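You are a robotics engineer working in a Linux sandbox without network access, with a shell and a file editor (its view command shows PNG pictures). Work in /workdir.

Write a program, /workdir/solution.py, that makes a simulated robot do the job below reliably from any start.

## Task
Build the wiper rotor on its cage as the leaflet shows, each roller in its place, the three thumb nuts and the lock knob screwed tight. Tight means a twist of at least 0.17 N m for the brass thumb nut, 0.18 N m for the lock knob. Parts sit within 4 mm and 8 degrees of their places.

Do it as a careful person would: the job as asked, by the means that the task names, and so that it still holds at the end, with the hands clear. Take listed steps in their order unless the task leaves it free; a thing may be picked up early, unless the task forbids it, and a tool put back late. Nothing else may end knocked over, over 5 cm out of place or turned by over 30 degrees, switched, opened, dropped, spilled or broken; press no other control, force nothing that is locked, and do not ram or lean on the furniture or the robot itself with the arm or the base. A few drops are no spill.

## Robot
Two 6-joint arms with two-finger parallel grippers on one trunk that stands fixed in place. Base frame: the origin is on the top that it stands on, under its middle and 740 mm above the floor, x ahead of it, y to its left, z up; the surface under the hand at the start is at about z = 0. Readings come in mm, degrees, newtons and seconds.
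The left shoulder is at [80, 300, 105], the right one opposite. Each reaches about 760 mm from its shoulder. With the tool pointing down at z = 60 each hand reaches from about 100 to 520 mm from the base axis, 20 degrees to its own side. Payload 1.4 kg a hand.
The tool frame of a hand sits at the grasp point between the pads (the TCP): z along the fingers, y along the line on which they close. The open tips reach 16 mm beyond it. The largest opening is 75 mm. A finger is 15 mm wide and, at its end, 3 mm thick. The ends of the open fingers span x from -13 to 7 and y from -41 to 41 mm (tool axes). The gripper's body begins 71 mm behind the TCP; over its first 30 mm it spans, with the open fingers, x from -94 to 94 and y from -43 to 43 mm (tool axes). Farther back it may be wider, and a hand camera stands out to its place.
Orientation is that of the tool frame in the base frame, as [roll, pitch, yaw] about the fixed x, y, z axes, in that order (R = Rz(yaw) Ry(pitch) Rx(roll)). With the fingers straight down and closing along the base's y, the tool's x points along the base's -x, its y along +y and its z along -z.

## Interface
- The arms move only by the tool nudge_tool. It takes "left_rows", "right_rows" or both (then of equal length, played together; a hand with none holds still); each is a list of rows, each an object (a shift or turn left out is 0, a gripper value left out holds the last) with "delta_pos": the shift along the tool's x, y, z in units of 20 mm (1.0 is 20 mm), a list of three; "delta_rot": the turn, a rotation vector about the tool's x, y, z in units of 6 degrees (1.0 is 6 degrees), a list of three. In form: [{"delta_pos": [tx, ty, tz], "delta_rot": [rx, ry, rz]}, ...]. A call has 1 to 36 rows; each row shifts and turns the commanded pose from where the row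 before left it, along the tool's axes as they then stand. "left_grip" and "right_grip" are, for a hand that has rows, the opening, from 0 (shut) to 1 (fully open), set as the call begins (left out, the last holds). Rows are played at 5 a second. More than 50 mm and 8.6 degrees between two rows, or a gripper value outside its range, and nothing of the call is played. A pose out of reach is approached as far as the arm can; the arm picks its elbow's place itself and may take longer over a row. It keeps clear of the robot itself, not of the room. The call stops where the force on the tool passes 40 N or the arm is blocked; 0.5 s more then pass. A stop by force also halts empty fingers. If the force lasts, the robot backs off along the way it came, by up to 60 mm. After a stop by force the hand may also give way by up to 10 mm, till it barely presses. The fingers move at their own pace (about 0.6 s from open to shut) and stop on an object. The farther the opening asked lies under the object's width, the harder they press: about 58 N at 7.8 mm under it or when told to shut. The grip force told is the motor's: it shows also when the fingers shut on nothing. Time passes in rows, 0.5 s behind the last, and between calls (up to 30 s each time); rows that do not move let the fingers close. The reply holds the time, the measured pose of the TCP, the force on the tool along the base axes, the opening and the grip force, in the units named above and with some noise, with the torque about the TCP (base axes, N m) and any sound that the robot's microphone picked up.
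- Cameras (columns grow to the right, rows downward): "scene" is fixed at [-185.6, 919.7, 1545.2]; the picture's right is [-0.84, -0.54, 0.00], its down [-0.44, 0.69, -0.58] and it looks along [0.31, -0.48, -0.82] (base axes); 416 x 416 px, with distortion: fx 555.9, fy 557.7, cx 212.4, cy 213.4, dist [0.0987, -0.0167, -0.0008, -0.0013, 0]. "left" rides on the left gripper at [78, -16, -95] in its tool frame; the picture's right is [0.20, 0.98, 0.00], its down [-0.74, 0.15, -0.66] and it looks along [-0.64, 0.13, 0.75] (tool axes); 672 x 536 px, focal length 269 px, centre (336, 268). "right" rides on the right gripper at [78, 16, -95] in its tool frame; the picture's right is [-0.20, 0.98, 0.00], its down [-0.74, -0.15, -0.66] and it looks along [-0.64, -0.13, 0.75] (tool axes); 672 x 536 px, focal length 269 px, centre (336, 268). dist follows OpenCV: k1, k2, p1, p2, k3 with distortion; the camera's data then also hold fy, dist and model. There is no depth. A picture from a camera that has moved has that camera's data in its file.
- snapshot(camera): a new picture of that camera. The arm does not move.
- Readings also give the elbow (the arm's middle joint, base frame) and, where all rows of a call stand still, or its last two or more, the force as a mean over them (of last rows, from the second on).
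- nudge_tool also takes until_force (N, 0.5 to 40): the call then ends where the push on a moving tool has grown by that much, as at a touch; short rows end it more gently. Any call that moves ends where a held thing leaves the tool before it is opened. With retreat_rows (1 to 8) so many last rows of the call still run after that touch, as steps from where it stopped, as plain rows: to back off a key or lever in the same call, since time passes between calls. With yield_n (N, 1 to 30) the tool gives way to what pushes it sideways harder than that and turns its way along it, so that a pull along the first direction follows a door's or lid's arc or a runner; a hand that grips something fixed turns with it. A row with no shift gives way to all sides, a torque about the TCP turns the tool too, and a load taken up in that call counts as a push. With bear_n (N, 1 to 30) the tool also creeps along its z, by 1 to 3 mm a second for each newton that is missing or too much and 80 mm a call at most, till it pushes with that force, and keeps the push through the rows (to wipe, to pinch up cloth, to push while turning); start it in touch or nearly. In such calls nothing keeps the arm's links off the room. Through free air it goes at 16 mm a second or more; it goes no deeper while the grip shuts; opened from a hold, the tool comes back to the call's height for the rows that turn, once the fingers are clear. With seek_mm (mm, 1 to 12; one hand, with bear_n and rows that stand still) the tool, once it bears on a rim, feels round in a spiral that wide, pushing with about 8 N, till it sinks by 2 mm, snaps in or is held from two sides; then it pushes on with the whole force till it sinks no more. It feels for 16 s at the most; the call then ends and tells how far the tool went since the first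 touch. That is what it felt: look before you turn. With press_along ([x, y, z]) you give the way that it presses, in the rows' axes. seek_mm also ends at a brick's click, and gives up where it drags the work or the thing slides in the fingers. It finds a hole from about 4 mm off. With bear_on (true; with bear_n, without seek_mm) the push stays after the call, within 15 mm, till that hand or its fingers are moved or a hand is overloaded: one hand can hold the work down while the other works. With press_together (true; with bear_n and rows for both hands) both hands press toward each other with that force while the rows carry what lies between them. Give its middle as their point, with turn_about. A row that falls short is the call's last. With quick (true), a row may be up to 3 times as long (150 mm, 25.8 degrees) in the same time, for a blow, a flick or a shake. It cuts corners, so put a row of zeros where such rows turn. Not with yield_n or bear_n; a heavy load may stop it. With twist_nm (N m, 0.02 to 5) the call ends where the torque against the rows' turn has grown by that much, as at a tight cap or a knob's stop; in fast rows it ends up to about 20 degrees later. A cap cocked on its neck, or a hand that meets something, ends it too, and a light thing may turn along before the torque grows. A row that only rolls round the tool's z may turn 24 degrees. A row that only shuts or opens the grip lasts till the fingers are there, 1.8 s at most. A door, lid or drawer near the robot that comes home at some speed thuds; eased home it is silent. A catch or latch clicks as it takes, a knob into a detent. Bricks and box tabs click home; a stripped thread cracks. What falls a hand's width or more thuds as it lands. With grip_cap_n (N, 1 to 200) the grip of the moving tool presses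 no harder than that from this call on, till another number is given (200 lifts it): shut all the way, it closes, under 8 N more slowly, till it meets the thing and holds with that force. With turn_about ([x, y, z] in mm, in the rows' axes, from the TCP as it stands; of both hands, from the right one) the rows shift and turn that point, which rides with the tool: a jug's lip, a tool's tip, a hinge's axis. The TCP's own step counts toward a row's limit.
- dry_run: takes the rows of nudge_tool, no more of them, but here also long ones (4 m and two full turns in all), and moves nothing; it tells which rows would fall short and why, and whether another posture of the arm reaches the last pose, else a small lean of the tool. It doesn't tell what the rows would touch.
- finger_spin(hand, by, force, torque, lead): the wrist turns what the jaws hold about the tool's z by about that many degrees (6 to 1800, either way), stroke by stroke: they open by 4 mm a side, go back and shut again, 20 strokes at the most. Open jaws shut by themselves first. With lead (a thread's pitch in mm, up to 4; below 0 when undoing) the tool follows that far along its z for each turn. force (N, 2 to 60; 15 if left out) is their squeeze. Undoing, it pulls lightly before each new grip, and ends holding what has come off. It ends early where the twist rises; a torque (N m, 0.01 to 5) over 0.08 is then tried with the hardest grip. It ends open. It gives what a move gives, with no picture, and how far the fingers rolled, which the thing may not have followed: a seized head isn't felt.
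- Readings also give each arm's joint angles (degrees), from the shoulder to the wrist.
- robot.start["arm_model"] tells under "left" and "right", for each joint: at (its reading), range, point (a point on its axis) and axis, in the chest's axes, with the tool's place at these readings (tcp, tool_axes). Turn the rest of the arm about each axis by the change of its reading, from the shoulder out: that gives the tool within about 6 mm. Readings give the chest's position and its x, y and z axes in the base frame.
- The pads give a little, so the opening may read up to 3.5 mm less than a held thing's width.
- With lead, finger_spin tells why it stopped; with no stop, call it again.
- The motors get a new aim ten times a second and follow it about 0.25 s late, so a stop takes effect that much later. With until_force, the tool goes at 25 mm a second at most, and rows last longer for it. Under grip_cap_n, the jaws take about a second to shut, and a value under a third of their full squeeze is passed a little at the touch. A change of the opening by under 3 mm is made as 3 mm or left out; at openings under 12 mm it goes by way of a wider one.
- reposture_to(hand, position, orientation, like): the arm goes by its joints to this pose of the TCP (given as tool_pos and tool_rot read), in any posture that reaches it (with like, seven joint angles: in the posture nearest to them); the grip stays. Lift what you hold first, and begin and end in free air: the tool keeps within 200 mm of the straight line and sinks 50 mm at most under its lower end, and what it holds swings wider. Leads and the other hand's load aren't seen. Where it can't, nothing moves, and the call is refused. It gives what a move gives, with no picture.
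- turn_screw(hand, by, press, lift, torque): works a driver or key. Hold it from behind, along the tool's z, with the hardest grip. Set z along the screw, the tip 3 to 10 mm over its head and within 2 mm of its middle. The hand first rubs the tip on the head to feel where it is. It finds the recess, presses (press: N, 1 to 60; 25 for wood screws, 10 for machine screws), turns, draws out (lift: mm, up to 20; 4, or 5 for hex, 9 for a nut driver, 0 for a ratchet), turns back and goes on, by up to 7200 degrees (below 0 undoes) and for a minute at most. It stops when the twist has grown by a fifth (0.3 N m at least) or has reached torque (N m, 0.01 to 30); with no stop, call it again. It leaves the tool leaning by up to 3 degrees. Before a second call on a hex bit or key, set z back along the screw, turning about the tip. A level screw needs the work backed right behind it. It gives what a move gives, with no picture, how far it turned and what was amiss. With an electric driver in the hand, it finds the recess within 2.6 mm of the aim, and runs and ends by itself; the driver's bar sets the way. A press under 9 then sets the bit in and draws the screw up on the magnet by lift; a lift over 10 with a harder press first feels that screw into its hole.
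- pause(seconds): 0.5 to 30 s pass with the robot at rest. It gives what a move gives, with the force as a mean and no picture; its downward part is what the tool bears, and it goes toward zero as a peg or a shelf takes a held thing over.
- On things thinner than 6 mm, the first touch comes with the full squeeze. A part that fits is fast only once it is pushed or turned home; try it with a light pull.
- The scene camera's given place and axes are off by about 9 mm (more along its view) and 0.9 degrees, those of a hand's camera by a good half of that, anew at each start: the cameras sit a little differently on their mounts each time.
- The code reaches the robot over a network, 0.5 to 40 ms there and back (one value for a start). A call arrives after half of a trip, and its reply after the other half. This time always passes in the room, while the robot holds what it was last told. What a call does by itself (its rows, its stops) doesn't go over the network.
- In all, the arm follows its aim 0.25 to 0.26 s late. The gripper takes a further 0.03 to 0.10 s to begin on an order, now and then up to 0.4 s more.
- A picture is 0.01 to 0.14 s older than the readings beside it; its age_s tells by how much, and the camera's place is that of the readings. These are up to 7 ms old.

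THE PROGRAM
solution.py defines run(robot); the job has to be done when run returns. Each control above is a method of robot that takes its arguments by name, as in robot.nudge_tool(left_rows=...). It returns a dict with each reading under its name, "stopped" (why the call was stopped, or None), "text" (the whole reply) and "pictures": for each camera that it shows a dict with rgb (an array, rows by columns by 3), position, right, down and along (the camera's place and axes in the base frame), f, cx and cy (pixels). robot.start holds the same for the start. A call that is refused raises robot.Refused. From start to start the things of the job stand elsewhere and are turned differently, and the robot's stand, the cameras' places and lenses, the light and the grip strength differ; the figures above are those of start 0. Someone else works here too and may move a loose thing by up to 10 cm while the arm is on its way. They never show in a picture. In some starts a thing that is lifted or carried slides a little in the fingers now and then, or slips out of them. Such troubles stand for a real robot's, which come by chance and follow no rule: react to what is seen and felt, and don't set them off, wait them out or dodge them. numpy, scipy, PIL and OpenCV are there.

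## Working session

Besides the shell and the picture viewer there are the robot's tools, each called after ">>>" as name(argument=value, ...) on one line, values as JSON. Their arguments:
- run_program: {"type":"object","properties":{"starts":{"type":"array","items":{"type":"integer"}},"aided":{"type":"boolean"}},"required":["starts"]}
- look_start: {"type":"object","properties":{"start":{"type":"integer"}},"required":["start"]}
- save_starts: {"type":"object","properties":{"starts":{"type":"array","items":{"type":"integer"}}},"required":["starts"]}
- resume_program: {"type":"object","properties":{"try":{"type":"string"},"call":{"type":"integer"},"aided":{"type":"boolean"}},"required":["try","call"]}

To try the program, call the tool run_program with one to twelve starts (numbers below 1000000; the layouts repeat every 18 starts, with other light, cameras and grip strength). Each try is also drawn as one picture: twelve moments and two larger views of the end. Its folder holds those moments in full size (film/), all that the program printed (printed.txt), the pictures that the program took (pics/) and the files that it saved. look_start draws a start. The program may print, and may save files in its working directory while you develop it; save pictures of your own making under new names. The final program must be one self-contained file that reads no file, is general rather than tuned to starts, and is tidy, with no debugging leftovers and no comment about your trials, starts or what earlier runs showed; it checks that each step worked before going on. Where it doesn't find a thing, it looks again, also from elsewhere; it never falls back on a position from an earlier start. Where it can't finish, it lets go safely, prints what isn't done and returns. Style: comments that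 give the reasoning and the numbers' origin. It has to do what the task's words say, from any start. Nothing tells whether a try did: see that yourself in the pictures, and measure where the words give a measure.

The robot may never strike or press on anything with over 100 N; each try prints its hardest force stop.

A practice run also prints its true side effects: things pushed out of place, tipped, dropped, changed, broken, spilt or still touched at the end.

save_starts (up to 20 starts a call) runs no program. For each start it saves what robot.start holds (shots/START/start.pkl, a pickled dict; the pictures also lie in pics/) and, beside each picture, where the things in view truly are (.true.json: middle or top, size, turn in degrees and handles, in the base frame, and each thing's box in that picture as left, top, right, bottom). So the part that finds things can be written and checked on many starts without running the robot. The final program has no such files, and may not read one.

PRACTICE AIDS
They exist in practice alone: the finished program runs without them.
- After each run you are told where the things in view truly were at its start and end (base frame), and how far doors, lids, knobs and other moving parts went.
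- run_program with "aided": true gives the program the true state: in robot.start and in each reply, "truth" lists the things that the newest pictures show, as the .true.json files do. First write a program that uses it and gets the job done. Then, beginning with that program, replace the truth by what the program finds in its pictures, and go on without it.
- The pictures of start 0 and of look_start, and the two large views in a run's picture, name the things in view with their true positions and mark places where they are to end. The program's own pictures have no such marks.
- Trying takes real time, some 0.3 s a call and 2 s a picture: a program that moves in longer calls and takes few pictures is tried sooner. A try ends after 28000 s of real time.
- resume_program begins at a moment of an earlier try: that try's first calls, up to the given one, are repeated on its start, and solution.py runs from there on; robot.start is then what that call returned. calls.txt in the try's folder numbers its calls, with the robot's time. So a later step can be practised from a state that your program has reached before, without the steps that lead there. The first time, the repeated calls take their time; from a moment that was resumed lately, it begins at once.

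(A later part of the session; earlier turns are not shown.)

```bash
cd /workdir && cat src/c_see.py src/d_models.py
```

```text
# ---------------------------------------------------------------- shapes and their edges in pictures


def circle(radius, z, at=(0, 0), count=None):
    """Points on a level circle, each with its tangent (rows of six numbers)."""
    count = count or int(np.clip(radius * 2, 8, 48))
    a = (np.arange(count) + 0.5) * 2 * np.pi / count
    return np.c_[at[0] + radius * np.cos(a), at[1] + radius * np.sin(a), np.full(count, z), -np.sin(a), np.cos(a), 0 * a]


def segment(a, b, count):
    a, b = np.asarray(a, float), np.asarray(b, float)
    t = (np.arange(count)[:, None] + 1) / (count + 1)
    return np.c_[a + t * (b - a), np.tile(unit(b - a), (count, 1))]


def polygon(corners, z, spacing):
    corners = np.c_[corners, np.full(len(corners), z)]
    return np.vstack([segment(a, b, max(2, int(np.linalg.norm(b - a) / spacing)))
                      for a, b in zip(corners, np.roll(corners, -1, axis=0))])


def drum(radius, bottom, top, bore=0.0, at=(0, 0)):
    return [at[0], at[1], radius, bottom, top, bore]


class Shape:
    """A body made of upright cylinders ("drums"), with further edges and cylinders that only hide things."""

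    def __init__(self, drums=(), edges=(), fillers=()):
        self.drums = np.reshape(drums, (-1, 6)).astype(float)
        self.solids = np.reshape(list(drums) + list(fillers), (-1, 6)).astype(float)
        edges = list(edges)
        for x, y, radius, bottom, top, bore in self.drums:
            edges += [circle(r, z, (x, y)) for r in (radius, bore) if r for z in (bottom, top)]
        self.edges = np.vstack(edges)

    def outline(self, eye):
        """The fixed edges and the two flanks of each drum as seen from the eye (own frame)."""
        rows = [self.edges]
        for x, y, radius, bottom, top, _ in self.drums:
            away = math.hypot(eye[0] - x, eye[1] - y)
            if away > radius and top - bottom > 5:
                facing, half = heading(eye - [x, y, 0]), math.degrees(math.acos(radius / away))
                for bearing in (facing - half, facing + half):
                    foot = polar(radius, bearing) + [x, y, 0]
                    rows.append(segment(foot + Z * bottom, foot + Z * top, int(np.clip((top - bottom) / 3, 3, 16))))
        return np.vstack(rows)

    def hides(self, points, eye):
        """Whether the body lies between each point and the eye.  It is shrunk a little, to spare its own edges."""
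        x, y, radius, bottom, top, bore = self.solids.T
        ray = (eye - points)[:, :, None] + 1e-9
        ox, oy = points[:, 0:1] - x, points[:, 1:2] - y
        a = ray[:, 0] ** 2 + ray[:, 1] ** 2
        b = ox * ray[:, 0] + oy * ray[:, 1]
        c = ox ** 2 + oy ** 2
        root = np.sqrt(np.maximum(b * b - a * (c - (radius - 0.3) ** 2), 0))
        low, high = (bottom + 0.3 - points[:, 2:3]) / ray[:, 2], (top - 0.3 - points[:, 2:3]) / ray[:, 2]
        enter = np.maximum(np.maximum((-b - root) / a, np.minimum(low, high)), 0)
        leave = np.minimum(np.minimum((-b + root) / a, np.maximum(low, high)), 1)
        through_bore = np.maximum((a * enter + 2 * b) * enter, (a * leave + 2 * b) * leave) + c < (bore + 0.3) ** 2
        return ((leave > enter) & ~(through_bore & (bore > 0))).any(axis=1)


class Thing:
    def __init__(self, kind, shape, T):
        self.kind, self.shape, self.T = kind, shape, T

    @property
    def at(self):
        return self.T[:3, 3]

    def ball(self):
        """The middle and the radius of a ball that holds all of it."""
        solids = self.shape.solids
        middle = (solids[:, 3].min() + solids[:, 4].max()) / 2
        return apply(self.T, Z * middle), math.hypot((np.hypot(*solids[:, :2].T) + solids[:, 2]).max(), solids[:, 4].max() - middle)

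    def hides(self, points, eye):
        back = inv(self.T)
        return self.shape.hides(apply(back, points), apply(back, eye))


# The mat covers most of each picture.  Each picture is scaled so that the mat takes this colour, which
# takes out the camera's gain and colour cast.
MAT_COLOUR = np.array([83, 118, 100], np.float32)
# The ranges of redness, blueness and lightness (see View) that each material showed under many lights.
COLOURS = {"mat": [(-0.48, -0.22), (-0.28, -0.04), (-0.9, 0.5)],
           "white": [(-0.14, 0.1), (-0.17, 0.1), (0.05, 9)],
           "steel": [(-0.14, 0.1), (-0.14, 0.1), (-0.45, 9)],
           "black": [(-0.2, 0.1), (-0.13, 0.1), (-9, 0.1)],
           "brown": [(0.1, 0.55), (-0.5, -0.1), (-9, 0.15)],
           "tan": [(0.02, 0.22), (-0.42, -0.14), (-0.1, 9)],
           "brass": [(-0.3, 0.4), (-9, -0.42), (-9, 9)],
           "blue": [(-9, -0.12), (0.12, 9), (-9, 9)],
           "grey": [(-0.17, 0.17), (-0.2, 0.2), (-9, 9)],
           "red dot": [(0.6, 9), (-0.3, 0.3), (-9, 9)],
           "yellow dot": [(0.05, 0.45), (-9, -0.55), (0.05, 9)]}


class View:
    """One picture of a hand's camera, with the readings at which it was taken."""

    def __init__(self, arm, q, gap, picture):
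        self.arm, self.q, self.gap = arm, q, gap
        rgb = np.asarray(picture["rgb"], np.float32)
        # Many views are kept at a time, so they are packed: grey levels in 64ths, and one bit for each colour.
        self.fine = (64 * rgb).astype(np.int16)
        self.colours = np.zeros(rgb.shape[:2], np.uint16)
        self.size = np.array(rgb.shape[1::-1])
        self.f = picture["f"]
        self.centre = np.array([picture["cx"], picture["cy"]]) - 0.5
        smooth = cv2.GaussianBlur(rgb, (0, 0), 0.7) + 4
        few = smooth[::3, ::3].reshape(-1, 3)
        green = few[(few[:, 1] > 1.2 * few[:, 0]) & (few[:, 1] > 1.03 * few[:, 2]) & (few[:, 1] > 40)]
        self.mat = np.median(green, axis=0) if len(green) > 300 else MAT_COLOUR
        logs = np.log(smooth * (MAT_COLOUR / self.mat))
        # Redness and blueness are log ratios to green and so do not change in a shadow; lightness is 0 for the mat.
        red, blue, light = logs[..., 0] - logs[..., 1], logs[..., 2] - logs[..., 1], logs[..., 1] - math.log(MAT_COLOUR[1])
        for bit, (colour, ranges) in enumerate(COLOURS.items()):
            mask = np.all([(low < value) & (value < high) for value, (low, high) in zip((red, blue, light), ranges)], axis=0)
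            if colour in ("tan", "brass"):
                # A face that is overexposed turns pale yellow.
                mask |= (rgb[..., 0] > 245) & (blue < -0.1)
            self.colours[mask] += 1 << bit
        self.update()

    def coloured(self, colour):
        return (self.colours >> list(COLOURS).index(colour) & 1).astype(np.uint8)

    def update(self, slack=np.zeros(6)):
        """Takes the camera's pose from the arm's present calibration; slack is what this one picture adds."""
        self.slack = slack
        self.T = twisted(self.arm.camera(self.q), slack)
        self.open = np.ones(self.colours.shape, np.uint8)
        for corners in gripper_outline(self.gap) + [box((14, -94), (-64, 64), (-66, -125))]:
            pixels, _ = self.project(apply(self.tool, corners))
            cv2.fillConvexPoly(self.open, cv2.convexHull(np.round(pixels).astype(np.int32)), 0)
        self.open = cv2.erode(self.open, np.ones((5, 5), np.uint8), borderValue=0)

    @property
    def eye(self):
        return self.T[:3, 3]

    @property
    def tool(self):
        return self.T @ inv(self.arm.mount())

    def project(self, points):
        local = (points - self.eye) @ self.T[:3, :3]
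        return local[..., :2] / np.maximum(local[..., 2:], 5) * self.f + self.centre, local[..., 2]

    def rays(self, pixels):
        flat = (np.asarray(pixels, float) - self.centre) / self.f
        return np.concatenate([flat, np.ones(flat.shape[:-1] + (1,))], axis=-1) @ self.T[:3, :3].T

    def on_level(self, pixels, z):
        """Where the pixels' rays meet the height z; rays that do not go down end far away."""
        rays = self.rays(pixels)
        return self.eye + rays * (z - self.eye[2]) / np.minimum(rays[..., 2:], -1e-3)

    def shows(self, points):
        pixels, depth = self.project(points)
        return ((pixels > 3) & (pixels < self.size - 4)).all(axis=-1) & (depth > 20)

    def locate(self, points):
        """The pixel (row, column) of each point, and whether it is in the picture and clear of the gripper."""
        pixels, depth = self.project(points)
        column, row = np.moveaxis(np.clip(np.round(pixels), 0, self.size - 1).astype(int), -1, 0)
        return (row, column), (self.open[row, column] > 0) & (depth > 20)


class Match:
    """The edges of a thing, each paired with the nearest strong edge of a picture within reach (pixels)."""

    def __init__(self, view, thing, reach, others=(), masked=True):
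        rows = thing.shape.outline(apply(inv(thing.T), view.eye))
        points, tangents = apply(thing.T, rows[:, :3]), rows[:, 3:] @ thing.T[:3, :3].T
        # What is in or at the camera's own hand is not "masked": the outline of the fingers does not hide it.
        keep = np.flatnonzero(view.locate(points)[1] if masked else view.shows(points))
        for other in [thing] + [o for o in others if o is not thing and in_the_way(o, thing, view.eye)]:
            keep = keep[~other.hides(points[keep], view.eye)]
        points, tangents = points[keep], tangents[keep]
        pixels, depth = view.project(points)
        along = unit(view.project(points + 0.1 * tangents)[0] - pixels)
        across = along[:, ::-1] * [1, -1]
        self.points, self.pixels, self.reach = points, pixels, reach
        self.offset, self.strength = self.search(view, pixels, along, across, reach)
        # How the edge moves across itself in the picture when its point moves in the world.
        flat = (pixels - view.centre) / view.f
        local = np.c_[across, -(across * flat).sum(axis=1)] * (view.f / depth)[:, None]
        self.gradient = local @ view.T[:3, :3].T
        self.outward = np.sign((across * (pixels - view.project(thing.ball()[0])[0])).sum(axis=1))

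    @staticmethod
    def search(view, pixels, along, across, reach):
        if not len(pixels):
            return np.zeros(0), np.zeros(0)
        steps = np.arange(-reach - 1, reach + 1.01, 0.5)
        profile = 0
        for aside in (-0.7, 0, 0.7):
            grid = ((pixels + aside * along)[:, None] + steps[:, None] * across[:, None]).astype(np.float32)
            profile = profile + cv2.remap(view.fine, grid[..., 0], grid[..., 1], cv2.INTER_CUBIC,
                                          borderMode=cv2.BORDER_REPLICATE) / np.float32(3 * 64)
        # Grey levels tell how plain an edge is.  But a lens blurs light, not grey levels (gamma 2.2), which moves
        # the steepest point to the dark side; shading on round parts moves it back.  A power of 1.7 suits both.
        contrast, slope = (np.linalg.norm(p[:, 2:] - p[:, :-2], axis=2) for p in (profile, np.maximum(profile, 0) ** 1.7))
        contrast = contrast[:, 1:-1] * (MAT_COLOUR[1] / view.mat[1])
        before, here, after, steps = slope[:, :-2], slope[:, 1:-1], slope[:, 2:], steps[2:-2]
        # A contrast of 40 grey levels a pixel is a plain edge; a stronger one farther off is no better.
        score = (here >= before) * (here >= after) * np.minimum(contrast, 40) * np.exp(-0.5 * (steps / (0.6 * reach)) ** 2)
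        best = np.arange(len(pixels)), score.argmax(axis=1)
        a, b, c = before[best], here[best], after[best]
        offset = steps[best[1]] + np.clip(0.25 * (a - c) / np.minimum(a - 2 * b + c, -1e-6), -0.5, 0.5)
        return offset, np.where((score[best] > 0) & (contrast[best] > 7), np.minimum(contrast[best] / 30, 1), 0)

    def weights(self):
        """Far pairs count less (Cauchy).  Neighbouring pairs share their errors, so all count as 25 at most."""
        noise = max(0.4, self.reach / 5)
        w = self.strength / (1 + (self.offset / (1.2 * noise)) ** 2)
        return w * min(1, 25 / (w.sum() + 1e-9)) / noise ** 2

    def rows(self, about):
        """The change of each edge's place for a twist of the thing about a point."""
        return np.c_[self.gradient, np.radians(np.cross(self.points - about, self.gradient))]

    def agreement(self, within=1.0):
        """How many of the edges that should show do show where they should (weak ones count less)."""
        return float((np.minimum(2 * self.strength, 1) * (abs(self.offset) < within)).sum())


def in_the_way(other, thing, eye):
    """A quick test whether the other thing could hide some of this one."""
    (a, size_a), (b, size_b) = other.ball(), thing.ball()
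    wide = [math.degrees(math.asin(min(1, size / np.linalg.norm(at - eye)))) for at, size in ((a, size_a), (b, size_b))]
    return angle(a - eye, b - eye) < sum(wide)


class Equations:
    """Weighted least squares, gathered term by term."""

    def __init__(self, count):
        self.H, self.g = np.zeros((count, count)), np.zeros(count)

    def add(self, index, rows, wanted, weights):
        weighted = rows.T * weights
        self.H[np.ix_(index, index)] += weighted @ rows
        self.g[index] += weighted @ wanted

    def add_edges(self, index, rows, match):
        """Blur and shading swell or shrink a thing's whole outline by 0.3 pixels or so; that is left free."""
        weights = match.weights()
        self.add(index, rows, match.offset, weights)
        swell = weights * match.outward
        self.add(index, (swell @ rows)[None], np.array([swell @ match.offset]), -1 / (weights.sum() + 0.3 ** -2))

    def expect(self, index, wanted, spread):
        self.add(index, np.eye(len(index)), wanted, 1 / np.asarray(spread, float) ** 2)

    def solve(self):
        return np.linalg.solve(self.H, self.g)


def share_of(matches, within):
    """The share of the edges that agree with the pictures.  A few may do so by chance, so fewer than 25 count as 25."""
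    return sum(match.agreement(within) for match in matches) / max(sum(len(match.offset) for match in matches), 25)


def fit(part, starts, views, spread, others, axes=np.eye(3), masked=True, reaches=(4, 3, 2, 2)):
    """Fits a part to its edges in the views.  Returns the share of them that then agree, and the part as fitted.

    The spread (a twist, in the given axes) says how far it may be from where it is thought to be.  Round parts
    have many edges side by side, and a fit can catch on the wrong ones; so it is begun from the four most
    promising of the poses in "starts".
    """
    index, to_axes = np.arange(6), np.kron(np.eye(2), axes.T)

    def promise(T):
        return share_of([Match(view, part.kind.at(T), 3, others, masked) for view in views[:3]], 2)

    def refined(T):
        for reach in reaches:
            equations = Equations(6)
            equations.add(index, to_axes, to_axes @ between(T, part.T), np.asarray(spread, float) ** -2)
            matches = [Match(view, part.kind.at(T), reach, others, masked) for view in views]
            for match in matches:
                equations.add_edges(index, match.rows(T[:3, 3]), match)
            T = twisted(T, equations.solve())
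        return share_of(matches, 1), part.kind.at(T)

    return max(map(refined, sorted(starts, key=promise, reverse=True)[:4]), key=lambda pair: pair[0])


def grid(radius, spacing):
    """The points of a square grid that lie within a circle."""
    steps = np.arange(-(radius // spacing), radius // spacing + 1) * spacing
    return [(a, b) for a in steps for b in steps if math.hypot(a, b) <= radius + 0.1]


def around(T, radius, spacing):
    return [shifted(T, [x, y, 0]) for x, y in grid(radius, spacing)]


# ---------------------------------------------------------------- what the gripper, the jig and the parts look like

# All sizes that the task does not give were measured in the hand cameras' pictures.


def box(x, y, z):
    return np.array([[a, b, c] for a in x for b in y for c in z], float)


def finger_shape(sign):
    """Three straight pieces of one finger's outline, in the tool frame with y counted from its pad."""
    ends = np.array([[(6.76, 2.95, 11.4), (6.56, 6.6, -8.4)], [(6.65, 8.8, -16), (7.55, 19.85, -45)],
                     [(-11.5, -0.2, 7), (-52.7, 2.2, -37.8)]]) * [1, sign, 1]
    return Shape(edges=[segment(a, b, 12) for a, b in ends], fillers=[drum(0.5, -71, -70)])


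FINGER_TIP = np.vstack([box((7, -4), (0, 2.6), (16,)), box((7, -30), (0, 7.5), (-12,))])
FINGER_ROOT = np.vstack([FINGER_TIP[4:], box((9, -74), (3, 26), (-57, -82)), box((-90,), (3, 26), (-62, -82))])
CARRIAGE = box((12, -94), (-46, 46), (-68, -96))


def gripper_outline(gap):
    """The gripper as convex pieces, each given by its corners."""
    return [(piece + Y * gap / 2) * [1, sign, 1] for piece in (FINGER_TIP, FINGER_ROOT) for sign in (1, -1)] + [CARRIAGE]


def faces(corners):
    """The planes that bound a convex body: rows of a normal and an offset."""
    return np.unique(np.round(ConvexHull(corners).equations, 4), axis=0)


class Gripper:
    """A gripper as something that hides things.  It counts 1 mm bigger, since its own edges are not wanted."""

    def __init__(self, T, gap):
        self.T, self.pieces = T, [faces(corners) - [0, 0, 0, 1] for corners in gripper_outline(gap)]

    def ball(self):
        return apply(self.T, [-30, 0, -50]), 100

    def hides(self, points, eye):
        back, hidden = inv(self.T), np.zeros(len(points), bool)
        for planes in self.pieces:
            a, b = (apply(back, p) @ planes[:, :3].T + planes[:, 3] for p in (points, eye))
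            crossing = a / (a - b + 1e-9)
            hidden |= np.where(a > b, crossing, 0).max(axis=1) < np.where(a < b, crossing, 1).min(axis=1)
        return hidden


# The jig, measured in pictures from many sides.  Its rods are named by the dots at their feet.
RODS = {"green": polar(40, 0), "red": polar(40, 120), "yellow": polar(40, -120)}
DOTS = {"green": np.array([62.8, 0.8, 10]), "red": np.array([-30.75, 55, 10]), "yellow": np.array([-30.8, -53.2, 10])}
CAGE_TOP, SPIDER_SEAT, ROD_SHOULDER, ROD_TOP = 18.0, 156.8, 157.5, 175.0
ROD_DRUMS = [d for at in RODS.values() for d in (drum(4, CAGE_TOP, ROD_SHOULDER, at=at), drum(3, ROD_SHOULDER, ROD_TOP, at=at))]
PLATE_EDGES = [polygon([(-79.8, -84.9), (74.4, -84.9), (74.4, 84.9), (-79.8, 84.9)], 10, 7),
               polygon([(-77.4, -42.8), (-66.1, -42.8), (-66.1, 42.8), (-77.4, 42.8)], 10, 5),
               circle(49.9, CAGE_TOP), circle(28.9, CAGE_TOP)] + [circle(9, 10, at) for at in DOTS.values()]
PLATE_FILLERS = [drum(49.9, 10, CAGE_TOP, 28.9)] + [drum(9, 10, 19, at=polar(52, b)) for b in (60, 180, 300)]
PLATE = Thing("jig", Shape(edges=PLATE_EDGES, fillers=PLATE_FILLERS + ROD_DRUMS), np.eye(4))
ROD_TIPS = Thing("jig", Shape([drum(r, bottom, top, at=at) for at in RODS.values()
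                               for r, bottom, top in ((4, 120, ROD_SHOULDER), (3, ROD_SHOULDER, ROD_TOP))]), np.eye(4))
JIG = Thing("jig", Shape(ROD_DRUMS, PLATE_EDGES, PLATE_FILLERS), np.eye(4))


def hexagon(radius, z):
    return polygon([polar(radius, b)[:2] for b in range(0, 360, 60)], z, 1.7)


def spider_shape():
    edges, fillers = [hexagon(6.35, 60.5)], [drum(5.5, 41.6, 60.5)]
    edges += [segment(polar(6.35, b, 41.6), polar(6.35, b, 60.5), 4) for b in range(0, 360, 60)]
    for b in (0, 120, 240):
        one_arm = [circle(3.25, 6, (40, 0), 10)]
        for z in (0, 6):
            one_arm += [segment(polar(16.5, 60 * side, z), [41, 10.05 * side, z], 8) for side in (1, -1)]
            one_arm += [np.roll(circle(10.1, z, (40, 0), 20), 5, axis=0)[:10]]
        edges.append(np.vstack(one_arm) @ np.kron(np.eye(2), rmat(Z * b)).T)
        fillers += [drum(10.1, 0, 6, 3.25, polar(40, b))] + [drum(13.6 - r / 10, 0, 6, at=polar(r, b)) for r in (5, 11, 17, 22, 26)]
    return Shape([drum(9, 6, 28.2), drum(6.75, 28.2, 41.6), drum(2.9, 60.5, 72.2)], edges, fillers)


class Kind:
    """A sort of part.  Its frame has its origin in the middle of its underside, as it is to be mounted.

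    Its colour shows best at the height "face".  It is gripped across "width": when upright with the fingertips
    down at the height "reach" or, if need be, up to "spare" higher; when lying at its "waist".  It looks the same
    after a turn by "period" about its axis (0: after any turn), and "either_way" if it may also be upside down.
    After a fall its axis has one of the "tilts", and it settles into such a tilt by itself from "catch" degrees
    off (by its centre of weight).
    """

    def __init__(self, name, count, colour, shape, face, width, reach, spare, waist, tilts, catch, period=0, either_way=False):
        self.name, self.count, self.colour, self.shape, self.face = name, count, colour, shape, face
        self.width, self.reach, self.spare, self.waist, self.tilts, self.catch = width, reach, spare, waist, tilts, catch
        self.period, self.either_way = period, either_way
        solids = shape.solids
        self.height = solids[:, 4].max()
        self.radius = (np.hypot(solids[:, 0], solids[:, 1]) + solids[:, 2]).max()
        self.size = max(self.radius, min(self.height, 45))

    def at(self, T):
        return Part(self, self.shape, T)

    def resting(self, spot, turn):
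        """The part, so turned, with its waist over the spot and its lowest point as high as the spot."""
        part = self.at(pose(spot - turn @ Z * self.waist, turn))
        return self.at(shifted(part.T, Z * (spot[2] - part.heights()[0])))


class Part(Thing):
    @property
    def tilt(self):
        tilt = angle(self.T[:3, 2], Z)
        return min(tilt, 180 - tilt) if self.kind.either_way else tilt

    @property
    def upright(self):
        return self.tilt < 25

    @property
    def middle(self):
        return apply(self.T, Z * self.kind.waist)

    def heights(self):
        """How high its lowest and its highest point are."""
        x, y, radius, bottom, top, _ = self.shape.solids.T
        ends = np.array([apply(self.T, np.c_[x, y, z])[:, 2] for z in (bottom, top)])
        rim = radius * math.sin(math.radians(self.tilt))
        return (ends - rim).min(), (ends + rim).max()


def roller(name, colour, height):
    return Kind(name + " roller", 4, colour, Shape([drum(10, 0, height, 4.5)]), face=height, width=20,
                reach=max(4, height - 24), spare=min(height - 11, 17), waist=height / 2, tilts=(0, 90), catch=11, either_way=True)


LONG, MEDIUM, SHORT = roller("long", "white", 42), roller("medium", "brown", 32), roller("short", "black", 22)
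RING = Kind("guide ring", 1, "tan", Shape([drum(50, 0, 8, 30)], [circle(4.7, 8, at, 12) for at in RODS.values()]),
            face=8, width=20, reach=3, spare=0, waist=4, tilts=(0,), catch=11, period=120, either_way=True)
SPIDER = Kind("drive spider", 1, "steel", spider_shape(),
              face=6, width=18, reach=10, spare=10, waist=20, tilts=(0, 110), catch=36, period=120)
NUT = Kind("thumb nut", 3, "brass", Shape([drum(11, 4.5, 13.8, 3.3), drum(6.5, 0, 4.5, 3.3)]),
           face=13.8, width=22, reach=3.5, spare=4.5, waist=9, tilts=(0, 45, 90, 180), catch=16)
DISC = Kind("spreader disc", 1, "steel", Shape([drum(28.2, 0, 2.2), drum(11.6, 4, 13, 7.2)], [], [drum(11.6, 0, 4, 7.2)]),
            face=2.2, width=23, reach=6, spare=1, waist=1, tilts=(0, 180), catch=66)
COUPLING = Kind("hex coupling", 1, "blue", Shape([drum(14.1, 0, 20.2)], [hexagon(6.7, 20.2)]),
                face=20.2, width=24.2, reach=4, spare=9, waist=10, tilts=(0, 90), catch=16, period=60, either_way=True)
KNOB = Kind("lock knob", 1, "black", Shape([drum(15.1, 5, 13.2), drum(8, 0, 5)], [circle(13.1, 15.8)], [drum(13.1, 13.2, 15.8)]),
            face=13.2, width=30, reach=3.5, spare=4.5, waist=9, tilts=(0, 90, 180), catch=11)
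KINDS = [LONG, MEDIUM, SHORT, RING, SPIDER, NUT, DISC, COUPLING, KNOB]
```

```bash
cd /workdir && cat src/f_calib.py src/g_survey.py src/h_find.py
```

```text
# ---------------------------------------------------------------- calibration

# What a calibrated arm still misses in a single picture (mm and degrees).
SLACK = np.array([0.4, 0.4, 0.4, 0.08, 0.08, 0.08])


def blobs(mask, least):
    count, _, stats, middles = cv2.connectedComponentsWithStats(mask)
    return [middles[i] for i in range(1, count) if stats[i, cv2.CC_STAT_AREA] >= least]


def find_dots(view):
    """The pixels of the red and the yellow dot and the jig's pose that they give, or None.

    Brown rollers, brass nuts and the leaflet's drawings have like colours, so a pair counts only at about
    the right distance and with the grey plate round both dots.
    """
    reds, yellows, grey = blobs(view.coloured("red dot"), 8), blobs(view.coloured("yellow dot"), 8), view.coloured("grey")
    apart = DOTS["red"] - DOTS["yellow"]
    plate = np.vstack([circle(14, 10, DOTS[name])[:, :3] for name in ("red", "yellow")]
                      + [polygon([(0, -72), (55, -72), (55, 72), (0, 72)], 10, 10)[:, :3]])
    best, found = 0.7, None
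    for pair in ([red, yellow] for red in reds for yellow in yellows):
        a, b = view.on_level(pair, 10)
        scale = np.linalg.norm(a - b) / np.linalg.norm(apart)
        if not 0.8 < scale < 1.25:
            continue
        turn = rmat(Z * (heading(a - b) - heading(apart)))
        T = pose((a + b) / 2 - turn @ (DOTS["red"] + DOTS["yellow"]) / 2 * [scale, scale, 1], turn)
        pixel, _ = view.locate(apply(T, plate * [scale, scale, 1]))
        score = grey[pixel].mean()
        if score > best:
            best, found = score, (np.array(pair), T)
    return found


def error_rows(function, errors):
    """The twist of a pose for a unit change of each of the arm's errors."""
    here = function(errors)
    return np.array([between(here, function(errors + step)) for step in 0.01 * np.eye(len(errors))]).T / 0.01


def calibrate_on_dots(arm, sightings):
    """The first, rough fit of the arm's errors: to the middles of two dots in each picture."""
    dots = np.array([DOTS["red"], DOTS["yellow"]])
    index = np.arange(len(arm.errors))
    for noise in (20, 10, 5, 3, 2, 1.5, 1.5):
        equations = Equations(len(index))
        equations.expect(index, ERROR_MEAN - arm.errors, ERROR_SPREAD)
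        for view, pixels in sightings:
            def seen(errors):
                view.T = arm.camera(view.q, errors)
                return view.project(dots)[0].ravel()
            rows = np.array([seen(arm.errors + step) - seen(arm.errors) for step in 0.01 * np.eye(len(index))]).T / 0.01
            missed = pixels.ravel() - seen(arm.errors)
            equations.add(index, rows, missed, 1 / (noise ** 2 + missed ** 2))
        arm.errors = arm.errors + equations.solve()


def fingers_in(view):
    """The two fingers as things, where the calibration puts them."""
    return [Thing("finger", finger_shape(sign), view.tool @ pose(Y * sign * view.gap / 2)) for sign in (1, -1)]


def calibrate_on_edges(arm, views, finger_views, jig, parts, reaches):
    """Fits the arm's errors to the edges of the jig, of the fingers and of parts that stand on the table.

    Each picture's slack and each part's place on the table are fitted along with them.
    """
    own = np.arange(len(arm.errors))
    slack_index = len(own) + np.arange(6 * len(views)).reshape(-1, 6)
    part_index = len(own) + slack_index.size + np.arange(2 * len(parts)).reshape(-1, 2)
    chains = [error_rows(lambda e: arm.camera(view.q, e), arm.errors) for view in views]
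    for reach in reaches:
        equations = Equations(len(own) + slack_index.size + part_index.size)
        equations.expect(own, ERROR_MEAN - arm.errors, ERROR_SPREAD)
        for index in part_index:
            equations.expect(index, np.zeros(2), [3, 3])
        for view, chain, index in zip(views, chains, slack_index):
            view.update(view.slack)
            equations.expect(index, -view.slack, SLACK)
            for thing, place in [(jig, [])] + list(zip(parts, part_index)):
                match = Match(view, thing, reach, [jig] + parts)
                rows = match.rows(view.eye)
                equations.add(np.r_[own, index, place].astype(int), np.c_[-rows @ chain, -rows, rows[:, :len(place)]],
                              match.offset, match.weights())
        for view in finger_views:
            view.update(view.slack)
            to_world = np.kron(np.eye(2), view.tool[:3, :3])
            for finger in fingers_in(view):
                match = Match(view, finger, 2 * reach, masked=False)
                equations.add(own[MOUNT], -match.rows(view.eye) @ to_world, match.offset, match.weights())
        step = equations.solve()
        arm.errors = arm.errors + step[own]
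        for view, index in zip(views, slack_index):
            view.slack = view.slack + step[index]
        for part, index in zip(parts, part_index):
            part.T = shifted(part.T, np.r_[step[index], 0])
    for view in views:
        view.update(view.slack)


# ---------------------------------------------------------------- the first look round

# The camera looks straight down from about 420 mm; the first joint then sweeps it over the table.
SURVEY_POSTURE = np.array([0.0, -3, 82, 86, 50, 90])
SURVEY_SWINGS = np.arange(-125, 44, 28)


def sweep(swings):
    return [SURVEY_POSTURE + [swing, 0, 0, 0, 0, 0] for swing in swings]


def raise_hand(hand):
    """Straight up from the start, where the fingers may hang between the rods; the tool leans as reach demands."""
    T = hand.goal
    hand.line(pose([T[0, 3], T[1, 3], 240], tool_turn(0, 22)))


def first_obstacles(hand, other):
    """Before the table is known, all of it counts as high as the rods, and its far side as a wall (the leaflet)."""
    x, y = np.mgrid[-200:700:12, -900:900:12].reshape(2, -1)
    lid = np.c_[x, y, np.full(x.size, ROD_TOP)][np.hypot(x - 60, abs(y) - 300) > 190]
    y, z = np.mgrid[-900:900:12, 180:400:12].reshape(2, -1)
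    wall = np.c_[np.full(y.size, 600), y, z]
    # The first joints' zero errors of a few degrees turn each arm's idea of the base frame, so the trunk counts thicker.
    others = [trunk_points(22), apply(inv(other.arm.foot()), arm_points(other.arm, other.q, other.gap))]
    return Obstacles([apply(hand.arm.foot(), points) for points in [lid, wall] + others])


def trunk_points(extra=0.0):
    """The trunk in the base frame: a pole that leans back, on a round foot."""
    foot, pole = (surface(Thing("trunk", Shape([drum(radius + extra, 0, top)]), np.eye(4)), 8) for radius, top in ((48, 35), (26, 700)))
    return np.vstack([foot, pole + pole[:, 2:] * (TRUNK_LEAN - Z)])


# The thin plate that the left arm stands on, in the base frame.
FOOT_PLATE = np.mgrid[24:97:6, 201:400:6, 1:2].reshape(3, -1).T


def arm_points(arm, q, gap):
    """Points all over an arm and its hand, in the world."""
    middles, radii = limb_balls(arm, q)
    skin = unit(box((-1, 0, 1), (-1, 0, 1), (-1, 0, 1)))
    corners = np.vstack(gripper_outline(gap) + [apply(arm.told_mount, CAMERA_BOX)])
    gripper = ((corners[:, None] + corners[None, ::3]) / 2).reshape(-1, 3)
    return np.vstack([(middles[:, None] + radii[:, None, None] * skin).reshape(-1, 3), apply(arm.tool(q), gripper)])


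def go_and_look(hand, q, obstacles, opening=None):
    hand.travel(q, obstacles, opening)
    return hand.look()


def jig_postures(hand, obstacles, count):
    """Postures from which the jig shows above the fingers, as unlike each other as can be, in a short round."""
    chance = np.random.default_rng(1)
    middle, found = apply(inv(hand.arm.foot()), Z * 10), []
    for q in chance.uniform([-30, -25, 40, 25, 45, -105], [66, 50, 130, 85, 135, 105], (30000, 6)):
        jig = apply(inv(hand.arm.read_pose(q) @ hand.arm.told_mount), middle)
        if (150 < jig[2] and np.linalg.norm(jig) < 400 and abs(jig[0]) < 0.7 * jig[2] and -0.65 < jig[1] / jig[2] < -0.2
                and obstacles.clearance(hand.arm, q, 75) > 35):
            found.append(q)
        if len(found) == 80:
            break
    chosen = [hand.q]
    for _ in range(min(count, len(found))):
        chosen.append(max(found, key=lambda q: min(span(q, c) for c in chosen)))
    postures = [chosen.pop(0)]
    while chosen:
        postures.append(chosen.pop(int(np.argmin([span(postures[-1], q) for q in chosen]))))
    return postures[1:]


def place_arm(arm, views):
    """Puts the arm roughly into the jig's frame, by the dots in the views."""
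    sightings = [(view, dots) for view in views for dots in [find_dots(view)] if dots]
    if not sightings:
        raise Failed("the jig's coloured dots are not to be seen")
    places = np.array([T[:2, 3] for _, (_, T) in sightings])
    apart = np.linalg.norm(places[:, None] - places, axis=2)
    best = np.minimum(apart, 80).sum(axis=1).argmin()
    T = sightings[best][1][1]
    arm.placement = inv(pose([T[0, 3], T[1, 3], 0], T[:3, :3])) @ arm.placement
    calibrate_on_dots(arm, [(view, pixels) for (view, (pixels, _)), far in zip(sightings, apart[best]) if far < 80])
    for view in views:
        view.update()


def look_round(hand, other):
    """Surveys the table with shut fingers, which hide least, then calibrates the arm on close views of the jig."""
    views, obstacles = [], first_obstacles(hand, other)
    for swings in (SURVEY_SWINGS, SURVEY_SWINGS[:1:-1] - 14):
        views += [go_and_look(hand, q, obstacles, 0) for q in sweep(swings)]
        if any(map(find_dots, views)):
            break
    place_arm(hand.arm, views)
    obstacles = first_obstacles(hand, other)
    close = [go_and_look(hand, q, obstacles, 75) for q in jig_postures(hand, obstacles, 8) if hand.route(q, obstacles, 75)]
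    views += close
    hand.travel(PARKED, obstacles)
    place_arm(hand.arm, views)
    calibrate_on_edges(hand.arm, views, [], PLATE, [], (6, 5, 4, 3))
    calibrate_on_edges(hand.arm, views, close, JIG, [], (4, 3, 3, 2, 2))
    return views


# ---------------------------------------------------------------- finding things on the table


class Patch:
    """A grid of cells over a piece of the table."""

    CELL = 3.0

    def __init__(self, low, high):
        self.x, self.y = np.mgrid[low[0]:high[0]:self.CELL, low[1]:high[1]:self.CELL]
        self.free = np.ones(self.x.shape, bool)  # where parts can be

    def from_above(self, view, image, z):
        """What an image of the view holds where each cell shows at the height z; 0 outside it."""
        lens = np.array([[view.f, 0, view.centre[0]], [0, view.f, view.centre[1]], [0, 0, 1]])
        back = inv(view.T)
        H = lens @ np.c_[back[:3, 1] * self.CELL, back[:3, 0] * self.CELL, apply(back, [self.x[0, 0], self.y[0, 0], z])]
        depth = H[2, 0] * np.arange(self.x.shape[1]) + H[2, 1] * np.arange(self.x.shape[0])[:, None] + H[2, 2]
        return cv2.warpPerspective(image, H, self.x.shape[::-1], flags=cv2.INTER_NEAREST | cv2.WARP_INVERSE_MAP) * (depth > 30)

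    def count(self, views, colour, z):
        """For each cell, how many views see it at the height z, and how many of them see the colour there."""
        marks = np.array([self.from_above(view, view.open * (1 + view.coloured(colour)), z) for view in views])
        return (marks > 0).sum(axis=0), (marks == 2).sum(axis=0)

    def near(self, at, radius):
        return np.hypot(self.x - at[0], self.y - at[1]) < radius

    def seen_from(self, T):
        """The cells' x and y in the frame T."""
        return np.moveaxis(apply(inv(T), np.dstack([self.x, self.y, 0 * self.x])), -1, 0)[:2]

    def within(self, T, across, along):
        """The cells in a rectangle of the frame T."""
        x, y = self.seen_from(T)
        return (x > across[0]) & (x < across[1]) & (y > along[0]) & (y < along[1])

    def relief(self, views):
        """How high things may stand on each cell: wherever a picture shows the mat, its line of sight is empty."""
        levels = np.array([4, 11, 18, 27, 37, 50, 65, 85, 110, 140, 175, 210, 250, 290])
        seen, empty = np.swapaxes([self.count(views, "mat", z) for z in levels], 0, 1)
        # Shiny parts mirror the mat now and then, so of many pictures a few may disagree.
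        return np.r_[0, levels[1:], 330][np.cumprod(empty <= seen // 8, axis=0).sum(axis=0)]

    def points(self, height):
        """Points on the tops and the walls of a map of heights."""
        height = ndimage.maximum_filter(height, 2)[::2, ::2]
        x, y, lowest = self.x[::2, ::2], self.y[::2, ::2], ndimage.minimum_filter(height, 3)
        points = [np.c_[x[height > 0], y[height > 0], height[height > 0]]]
        for z in range(3, 330, 7):
            wall = (lowest < z) & (z < height)
            points.append(np.c_[x[wall], y[wall], np.full(wall.sum(), z)])
        return np.vstack(points)

    def spots(self, votes, patterns, count):
        """The best places for any of the patterns (parts at the origin): votes on its face, and none just round it."""
        size = int((patterns[0].kind.size + 8) / self.CELL)
        cells = np.mgrid[-size:size + 1, -size:size + 1].reshape(2, -1).T * self.CELL
        scores = []
        for pattern in patterns:
            face = on_face(pattern, cells).reshape(2 * size + 1, -1)
            away = ndimage.distance_transform_edt(~ndimage.binary_fill_holes(face), self.CELL)
            halo = (away > 3.5) & (away < 9.5)
            scores.append(cv2.filter2D(votes, -1, face / face.sum() - 0.7 * halo / halo.sum()))
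        score, which = np.max(scores, axis=0), np.argmax(scores, axis=0)
        peaks = np.argwhere((score == ndimage.maximum_filter(score, 7)) & (score > 0.2))
        best = sorted(map(tuple, peaks), key=lambda cell: -score[cell])[:count]
        return [shifted(patterns[which[cell]].T, [self.x[cell], self.y[cell], 0]) for cell in best]


def face_level(part):
    """The height at which a part's colour shows best: flanks mirror the mat, faces that look up do not."""
    if part.upright:
        return part.middle[2] + part.kind.face - part.kind.waist
    low, high = part.heights()
    return low + min(0.75 * (high - low), 25)


def on_face(part, places):
    """Which of the places the part covers, as seen from straight above."""
    return part.hides(np.c_[places, np.full(len(places), -20.0)], part.middle + Z * 1e5)


def colour_share(part, views):
    """How much of a part has its colour in the views: of its face or, as that may glare, of its whole skin."""
    places = part.middle[:2] + grid(part.kind.size, 2)
    places = places[on_face(part, places)]
    regions = np.c_[places, np.full(len(places), face_level(part))], surface(part, 4)
    shares = [max(view.coloured(part.kind.colour)[pixel][clear].mean() for pixel, clear in spots)
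              for view in views for spots in [[view.locate(points) for points in regions]] if all(clear.any() for _, clear in spots)]
    return float(np.median(shares)) if shares else 0.0


def likeness(share, part, views):
    """How like the part the pictures look, from 0 to 1: by the share of its edges that show, and by its colour."""
    return share * (0.4 + 0.6 * colour_share(part, views))


def behind_arm(view, arm, point):
    """Whether an arm hides a point: the camera's own up to the elbow, or the other one, which is parked."""
    own = arm is view.arm
    middles, radii = limb_balls(arm, view.q if own else PARKED)
    return (from_line(middles, view.eye, point) < radii - 8)[:16 if own else None].any()


def good_views(thing, views, count=5):
    """The views that show most of a thing, from near by."""
    points, arms = surface(thing, 9), {view.arm for view in views}
    shares = [view.locate(points)[1].mean() * (not any(behind_arm(view, arm, thing.at) for arm in arms)) for view in views]
    ranked = sorted(zip(shares, views), key=lambda pair: np.linalg.norm(pair[1].eye - thing.at) / (pair[0] + 0.01) ** 3)
    return [view for share, view in ranked if share > 0.6][:count]


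ON_TABLE = np.array([8, 8, 0.5, 0.01, 0.01, 20])  # how far off a first guess of a part on the table may be
ANYHOW = np.array([8, 8, 8, 10, 10, 20])


def on_plate(at):
    return -80 < at[0] < 75 and abs(at[1]) < 85


def examine(part, views, others):
    """Fits a part, from a rough pose, to the views.  Returns its likeness and the part as fitted."""
    kind, views = part.kind, good_views(part, views)
    # One picture may take a part that lies for one that stands, or the other way round.
    if len(views) < (1 if part.upright else 2):
        return 0.0, part
    # The ring often leans on its stand, and what has fallen onto the jig may lean on the cage.
    leaning = kind is RING or on_plate(part.middle)
    spread = ANYHOW if leaning else ON_TABLE
    share, part = fit(part, around(part.T, 6, 3), views, spread, others, reaches=(10, 8, 6, 5, 4, 3, 2) if kind is RING else (4, 3, 2, 2))
    if kind in (RING, COUPLING):
        share, part = fit(part, [part.T @ pose(turn=rmat(Z * by)) for by in range(0, kind.period, 5)], views, spread, others)
    return likeness(share, part, views) * (1 if len(views) > 1 else 0.85), part


def candidates(kind, tilt, views, patch, others):
    """Parts of a kind that may rest on the patch with this tilt, each with its likeness."""
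    whole_turn = 180 if kind.either_way else 360
    turns = range(0, whole_turn, 15) if tilt % 180 else range(0, 120, 10) if kind is SPIDER else [0]
    patterns = [kind.resting(Z * 7 * (kind is RING), rmat(Z * turn) @ rmat(-Y * tilt)) for turn in turns]
    level = face_level(patterns[0])
    plate = patch.within(np.eye(4), (-80, 75), (-85, 85))
    seen, hits = np.where(plate, patch.count(views, kind.colour, level + 10), patch.count(views, kind.colour, level))
    votes = patch.free * hits / np.maximum(seen, min(2, len(views)))
    parts = [kind.at(T) for T in patch.spots(votes, patterns, kind.count + 4)]
    return [examine(kind.at(shifted(part.T, Z * 10 * on_plate(part.middle))), views, others) for part in parts]


def overlap(a, b):
    return np.linalg.norm((a.middle - b.middle)[:2]) < 0.6 * (min(a.kind.radius, 28) + min(b.kind.radius, 28))


def find_parts(wanted, views, patch, known, fallen=False):
    """Finds as many as it can of the wanted parts (a list of kinds); the best fit wins where two lie at one place."""
    scored = [pair for kind in KINDS if kind in wanted for tilt in (kind.tilts if fallen else [0])
              for pair in candidates(kind, tilt, views, patch, [JIG] + known)]
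    found = []
    for score, part in sorted(scored, key=lambda pair: -pair[0]):
        missing = wanted.count(part.kind) > sum(other.kind is part.kind for other in found)
        if score > 0.55 and missing and not any(overlap(part, other) for other in found + known):
            part.score = score
            found.append(part)
    return found


def base_frame(hands):
    """Where the robot's base truly lies in the world, by the two shoulders."""
    left, right = (apply(hand.arm.foot(), hand.arm.shoulder) for hand in hands)
    turn = rmat(Z * (heading(left - right) - 90))
    return pose((left + right) / 2 * [1, 1, 0] - turn @ [60, 0, 0], turn)


def fixed_points(views, patch, base, parts):
    """Points on everything that stays where it is: the robot, the jig, the ring's stand, the leaflet and the like."""
    height = patch.relief(views)
    # The jig and the robot have models of their own.  Beside its feet the robot hides the mat, and behind them the table ends.
    known = patch.within(np.eye(4), (-92, 86), (-97, 97)) | patch.within(base, (-900, 125), (-900, 900))
    for part in parts:
        known |= patch.near(part.at, part.kind.radius + 10)
    height[~ndimage.binary_opening((height > 0) & ~known, np.ones((3, 3)))] = 0
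    # Where no mat shows behind a thing, the relief is as high as can be.  But only the leaflet, at the far side, is
    # tall, and it leans back from its foot by 30 degrees (taken as 27).
    seen, hits = patch.count(views, "white", 8)
    ahead, aside = patch.seen_from(base)
    tall, strip = (height > 60) & (ahead > 450), ((aside - aside.min()) // 25).astype(int)
    foot = ndimage.minimum_filter1d(ndimage.minimum(np.where(tall, ahead, 999), strip, range(strip.max() + 1)), 3)
    height = np.minimum(height, np.where(tall, 6 + 2 * (ahead - foot[strip]), 60 * (seen > 0)))
    # The ring's stand is a white rectangle with rails 12 mm high; the ring hides some of it.
    white = ndimage.binary_opening((hits > 0.6 * seen) & ~patch.within(np.eye(4), (-85, 80), (-90, 90)), np.ones((2, 2)))
    for part in parts:
        if part.kind is not RING:
            white &= ~patch.near(part.at, part.kind.radius + 5)
    labels, _ = ndimage.label(ndimage.binary_dilation(white | (patch.count(views, "tan", 15)[1] > 0.5 * seen), iterations=2))
    for number, cells in enumerate(ndimage.find_objects(labels), 1):
        own = white & (labels == number)
        if own.sum() > 30 and 70 < max(labels[cells].shape) * patch.CELL < 220:
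            height[ndimage.binary_dilation(labels == number, iterations=3)] = 0
            height[ndimage.find_objects(own.astype(int))[0]] = 12
    plate = np.mgrid[-80:76:5, -85:86:5, 3:11:7].reshape(3, -1).T
    return [patch.points(height), plate, surface(JIG, 4), apply(base, np.vstack([trunk_points(), FOOT_PLATE, FOOT_PLATE * [1, -1, 1]]))]
```

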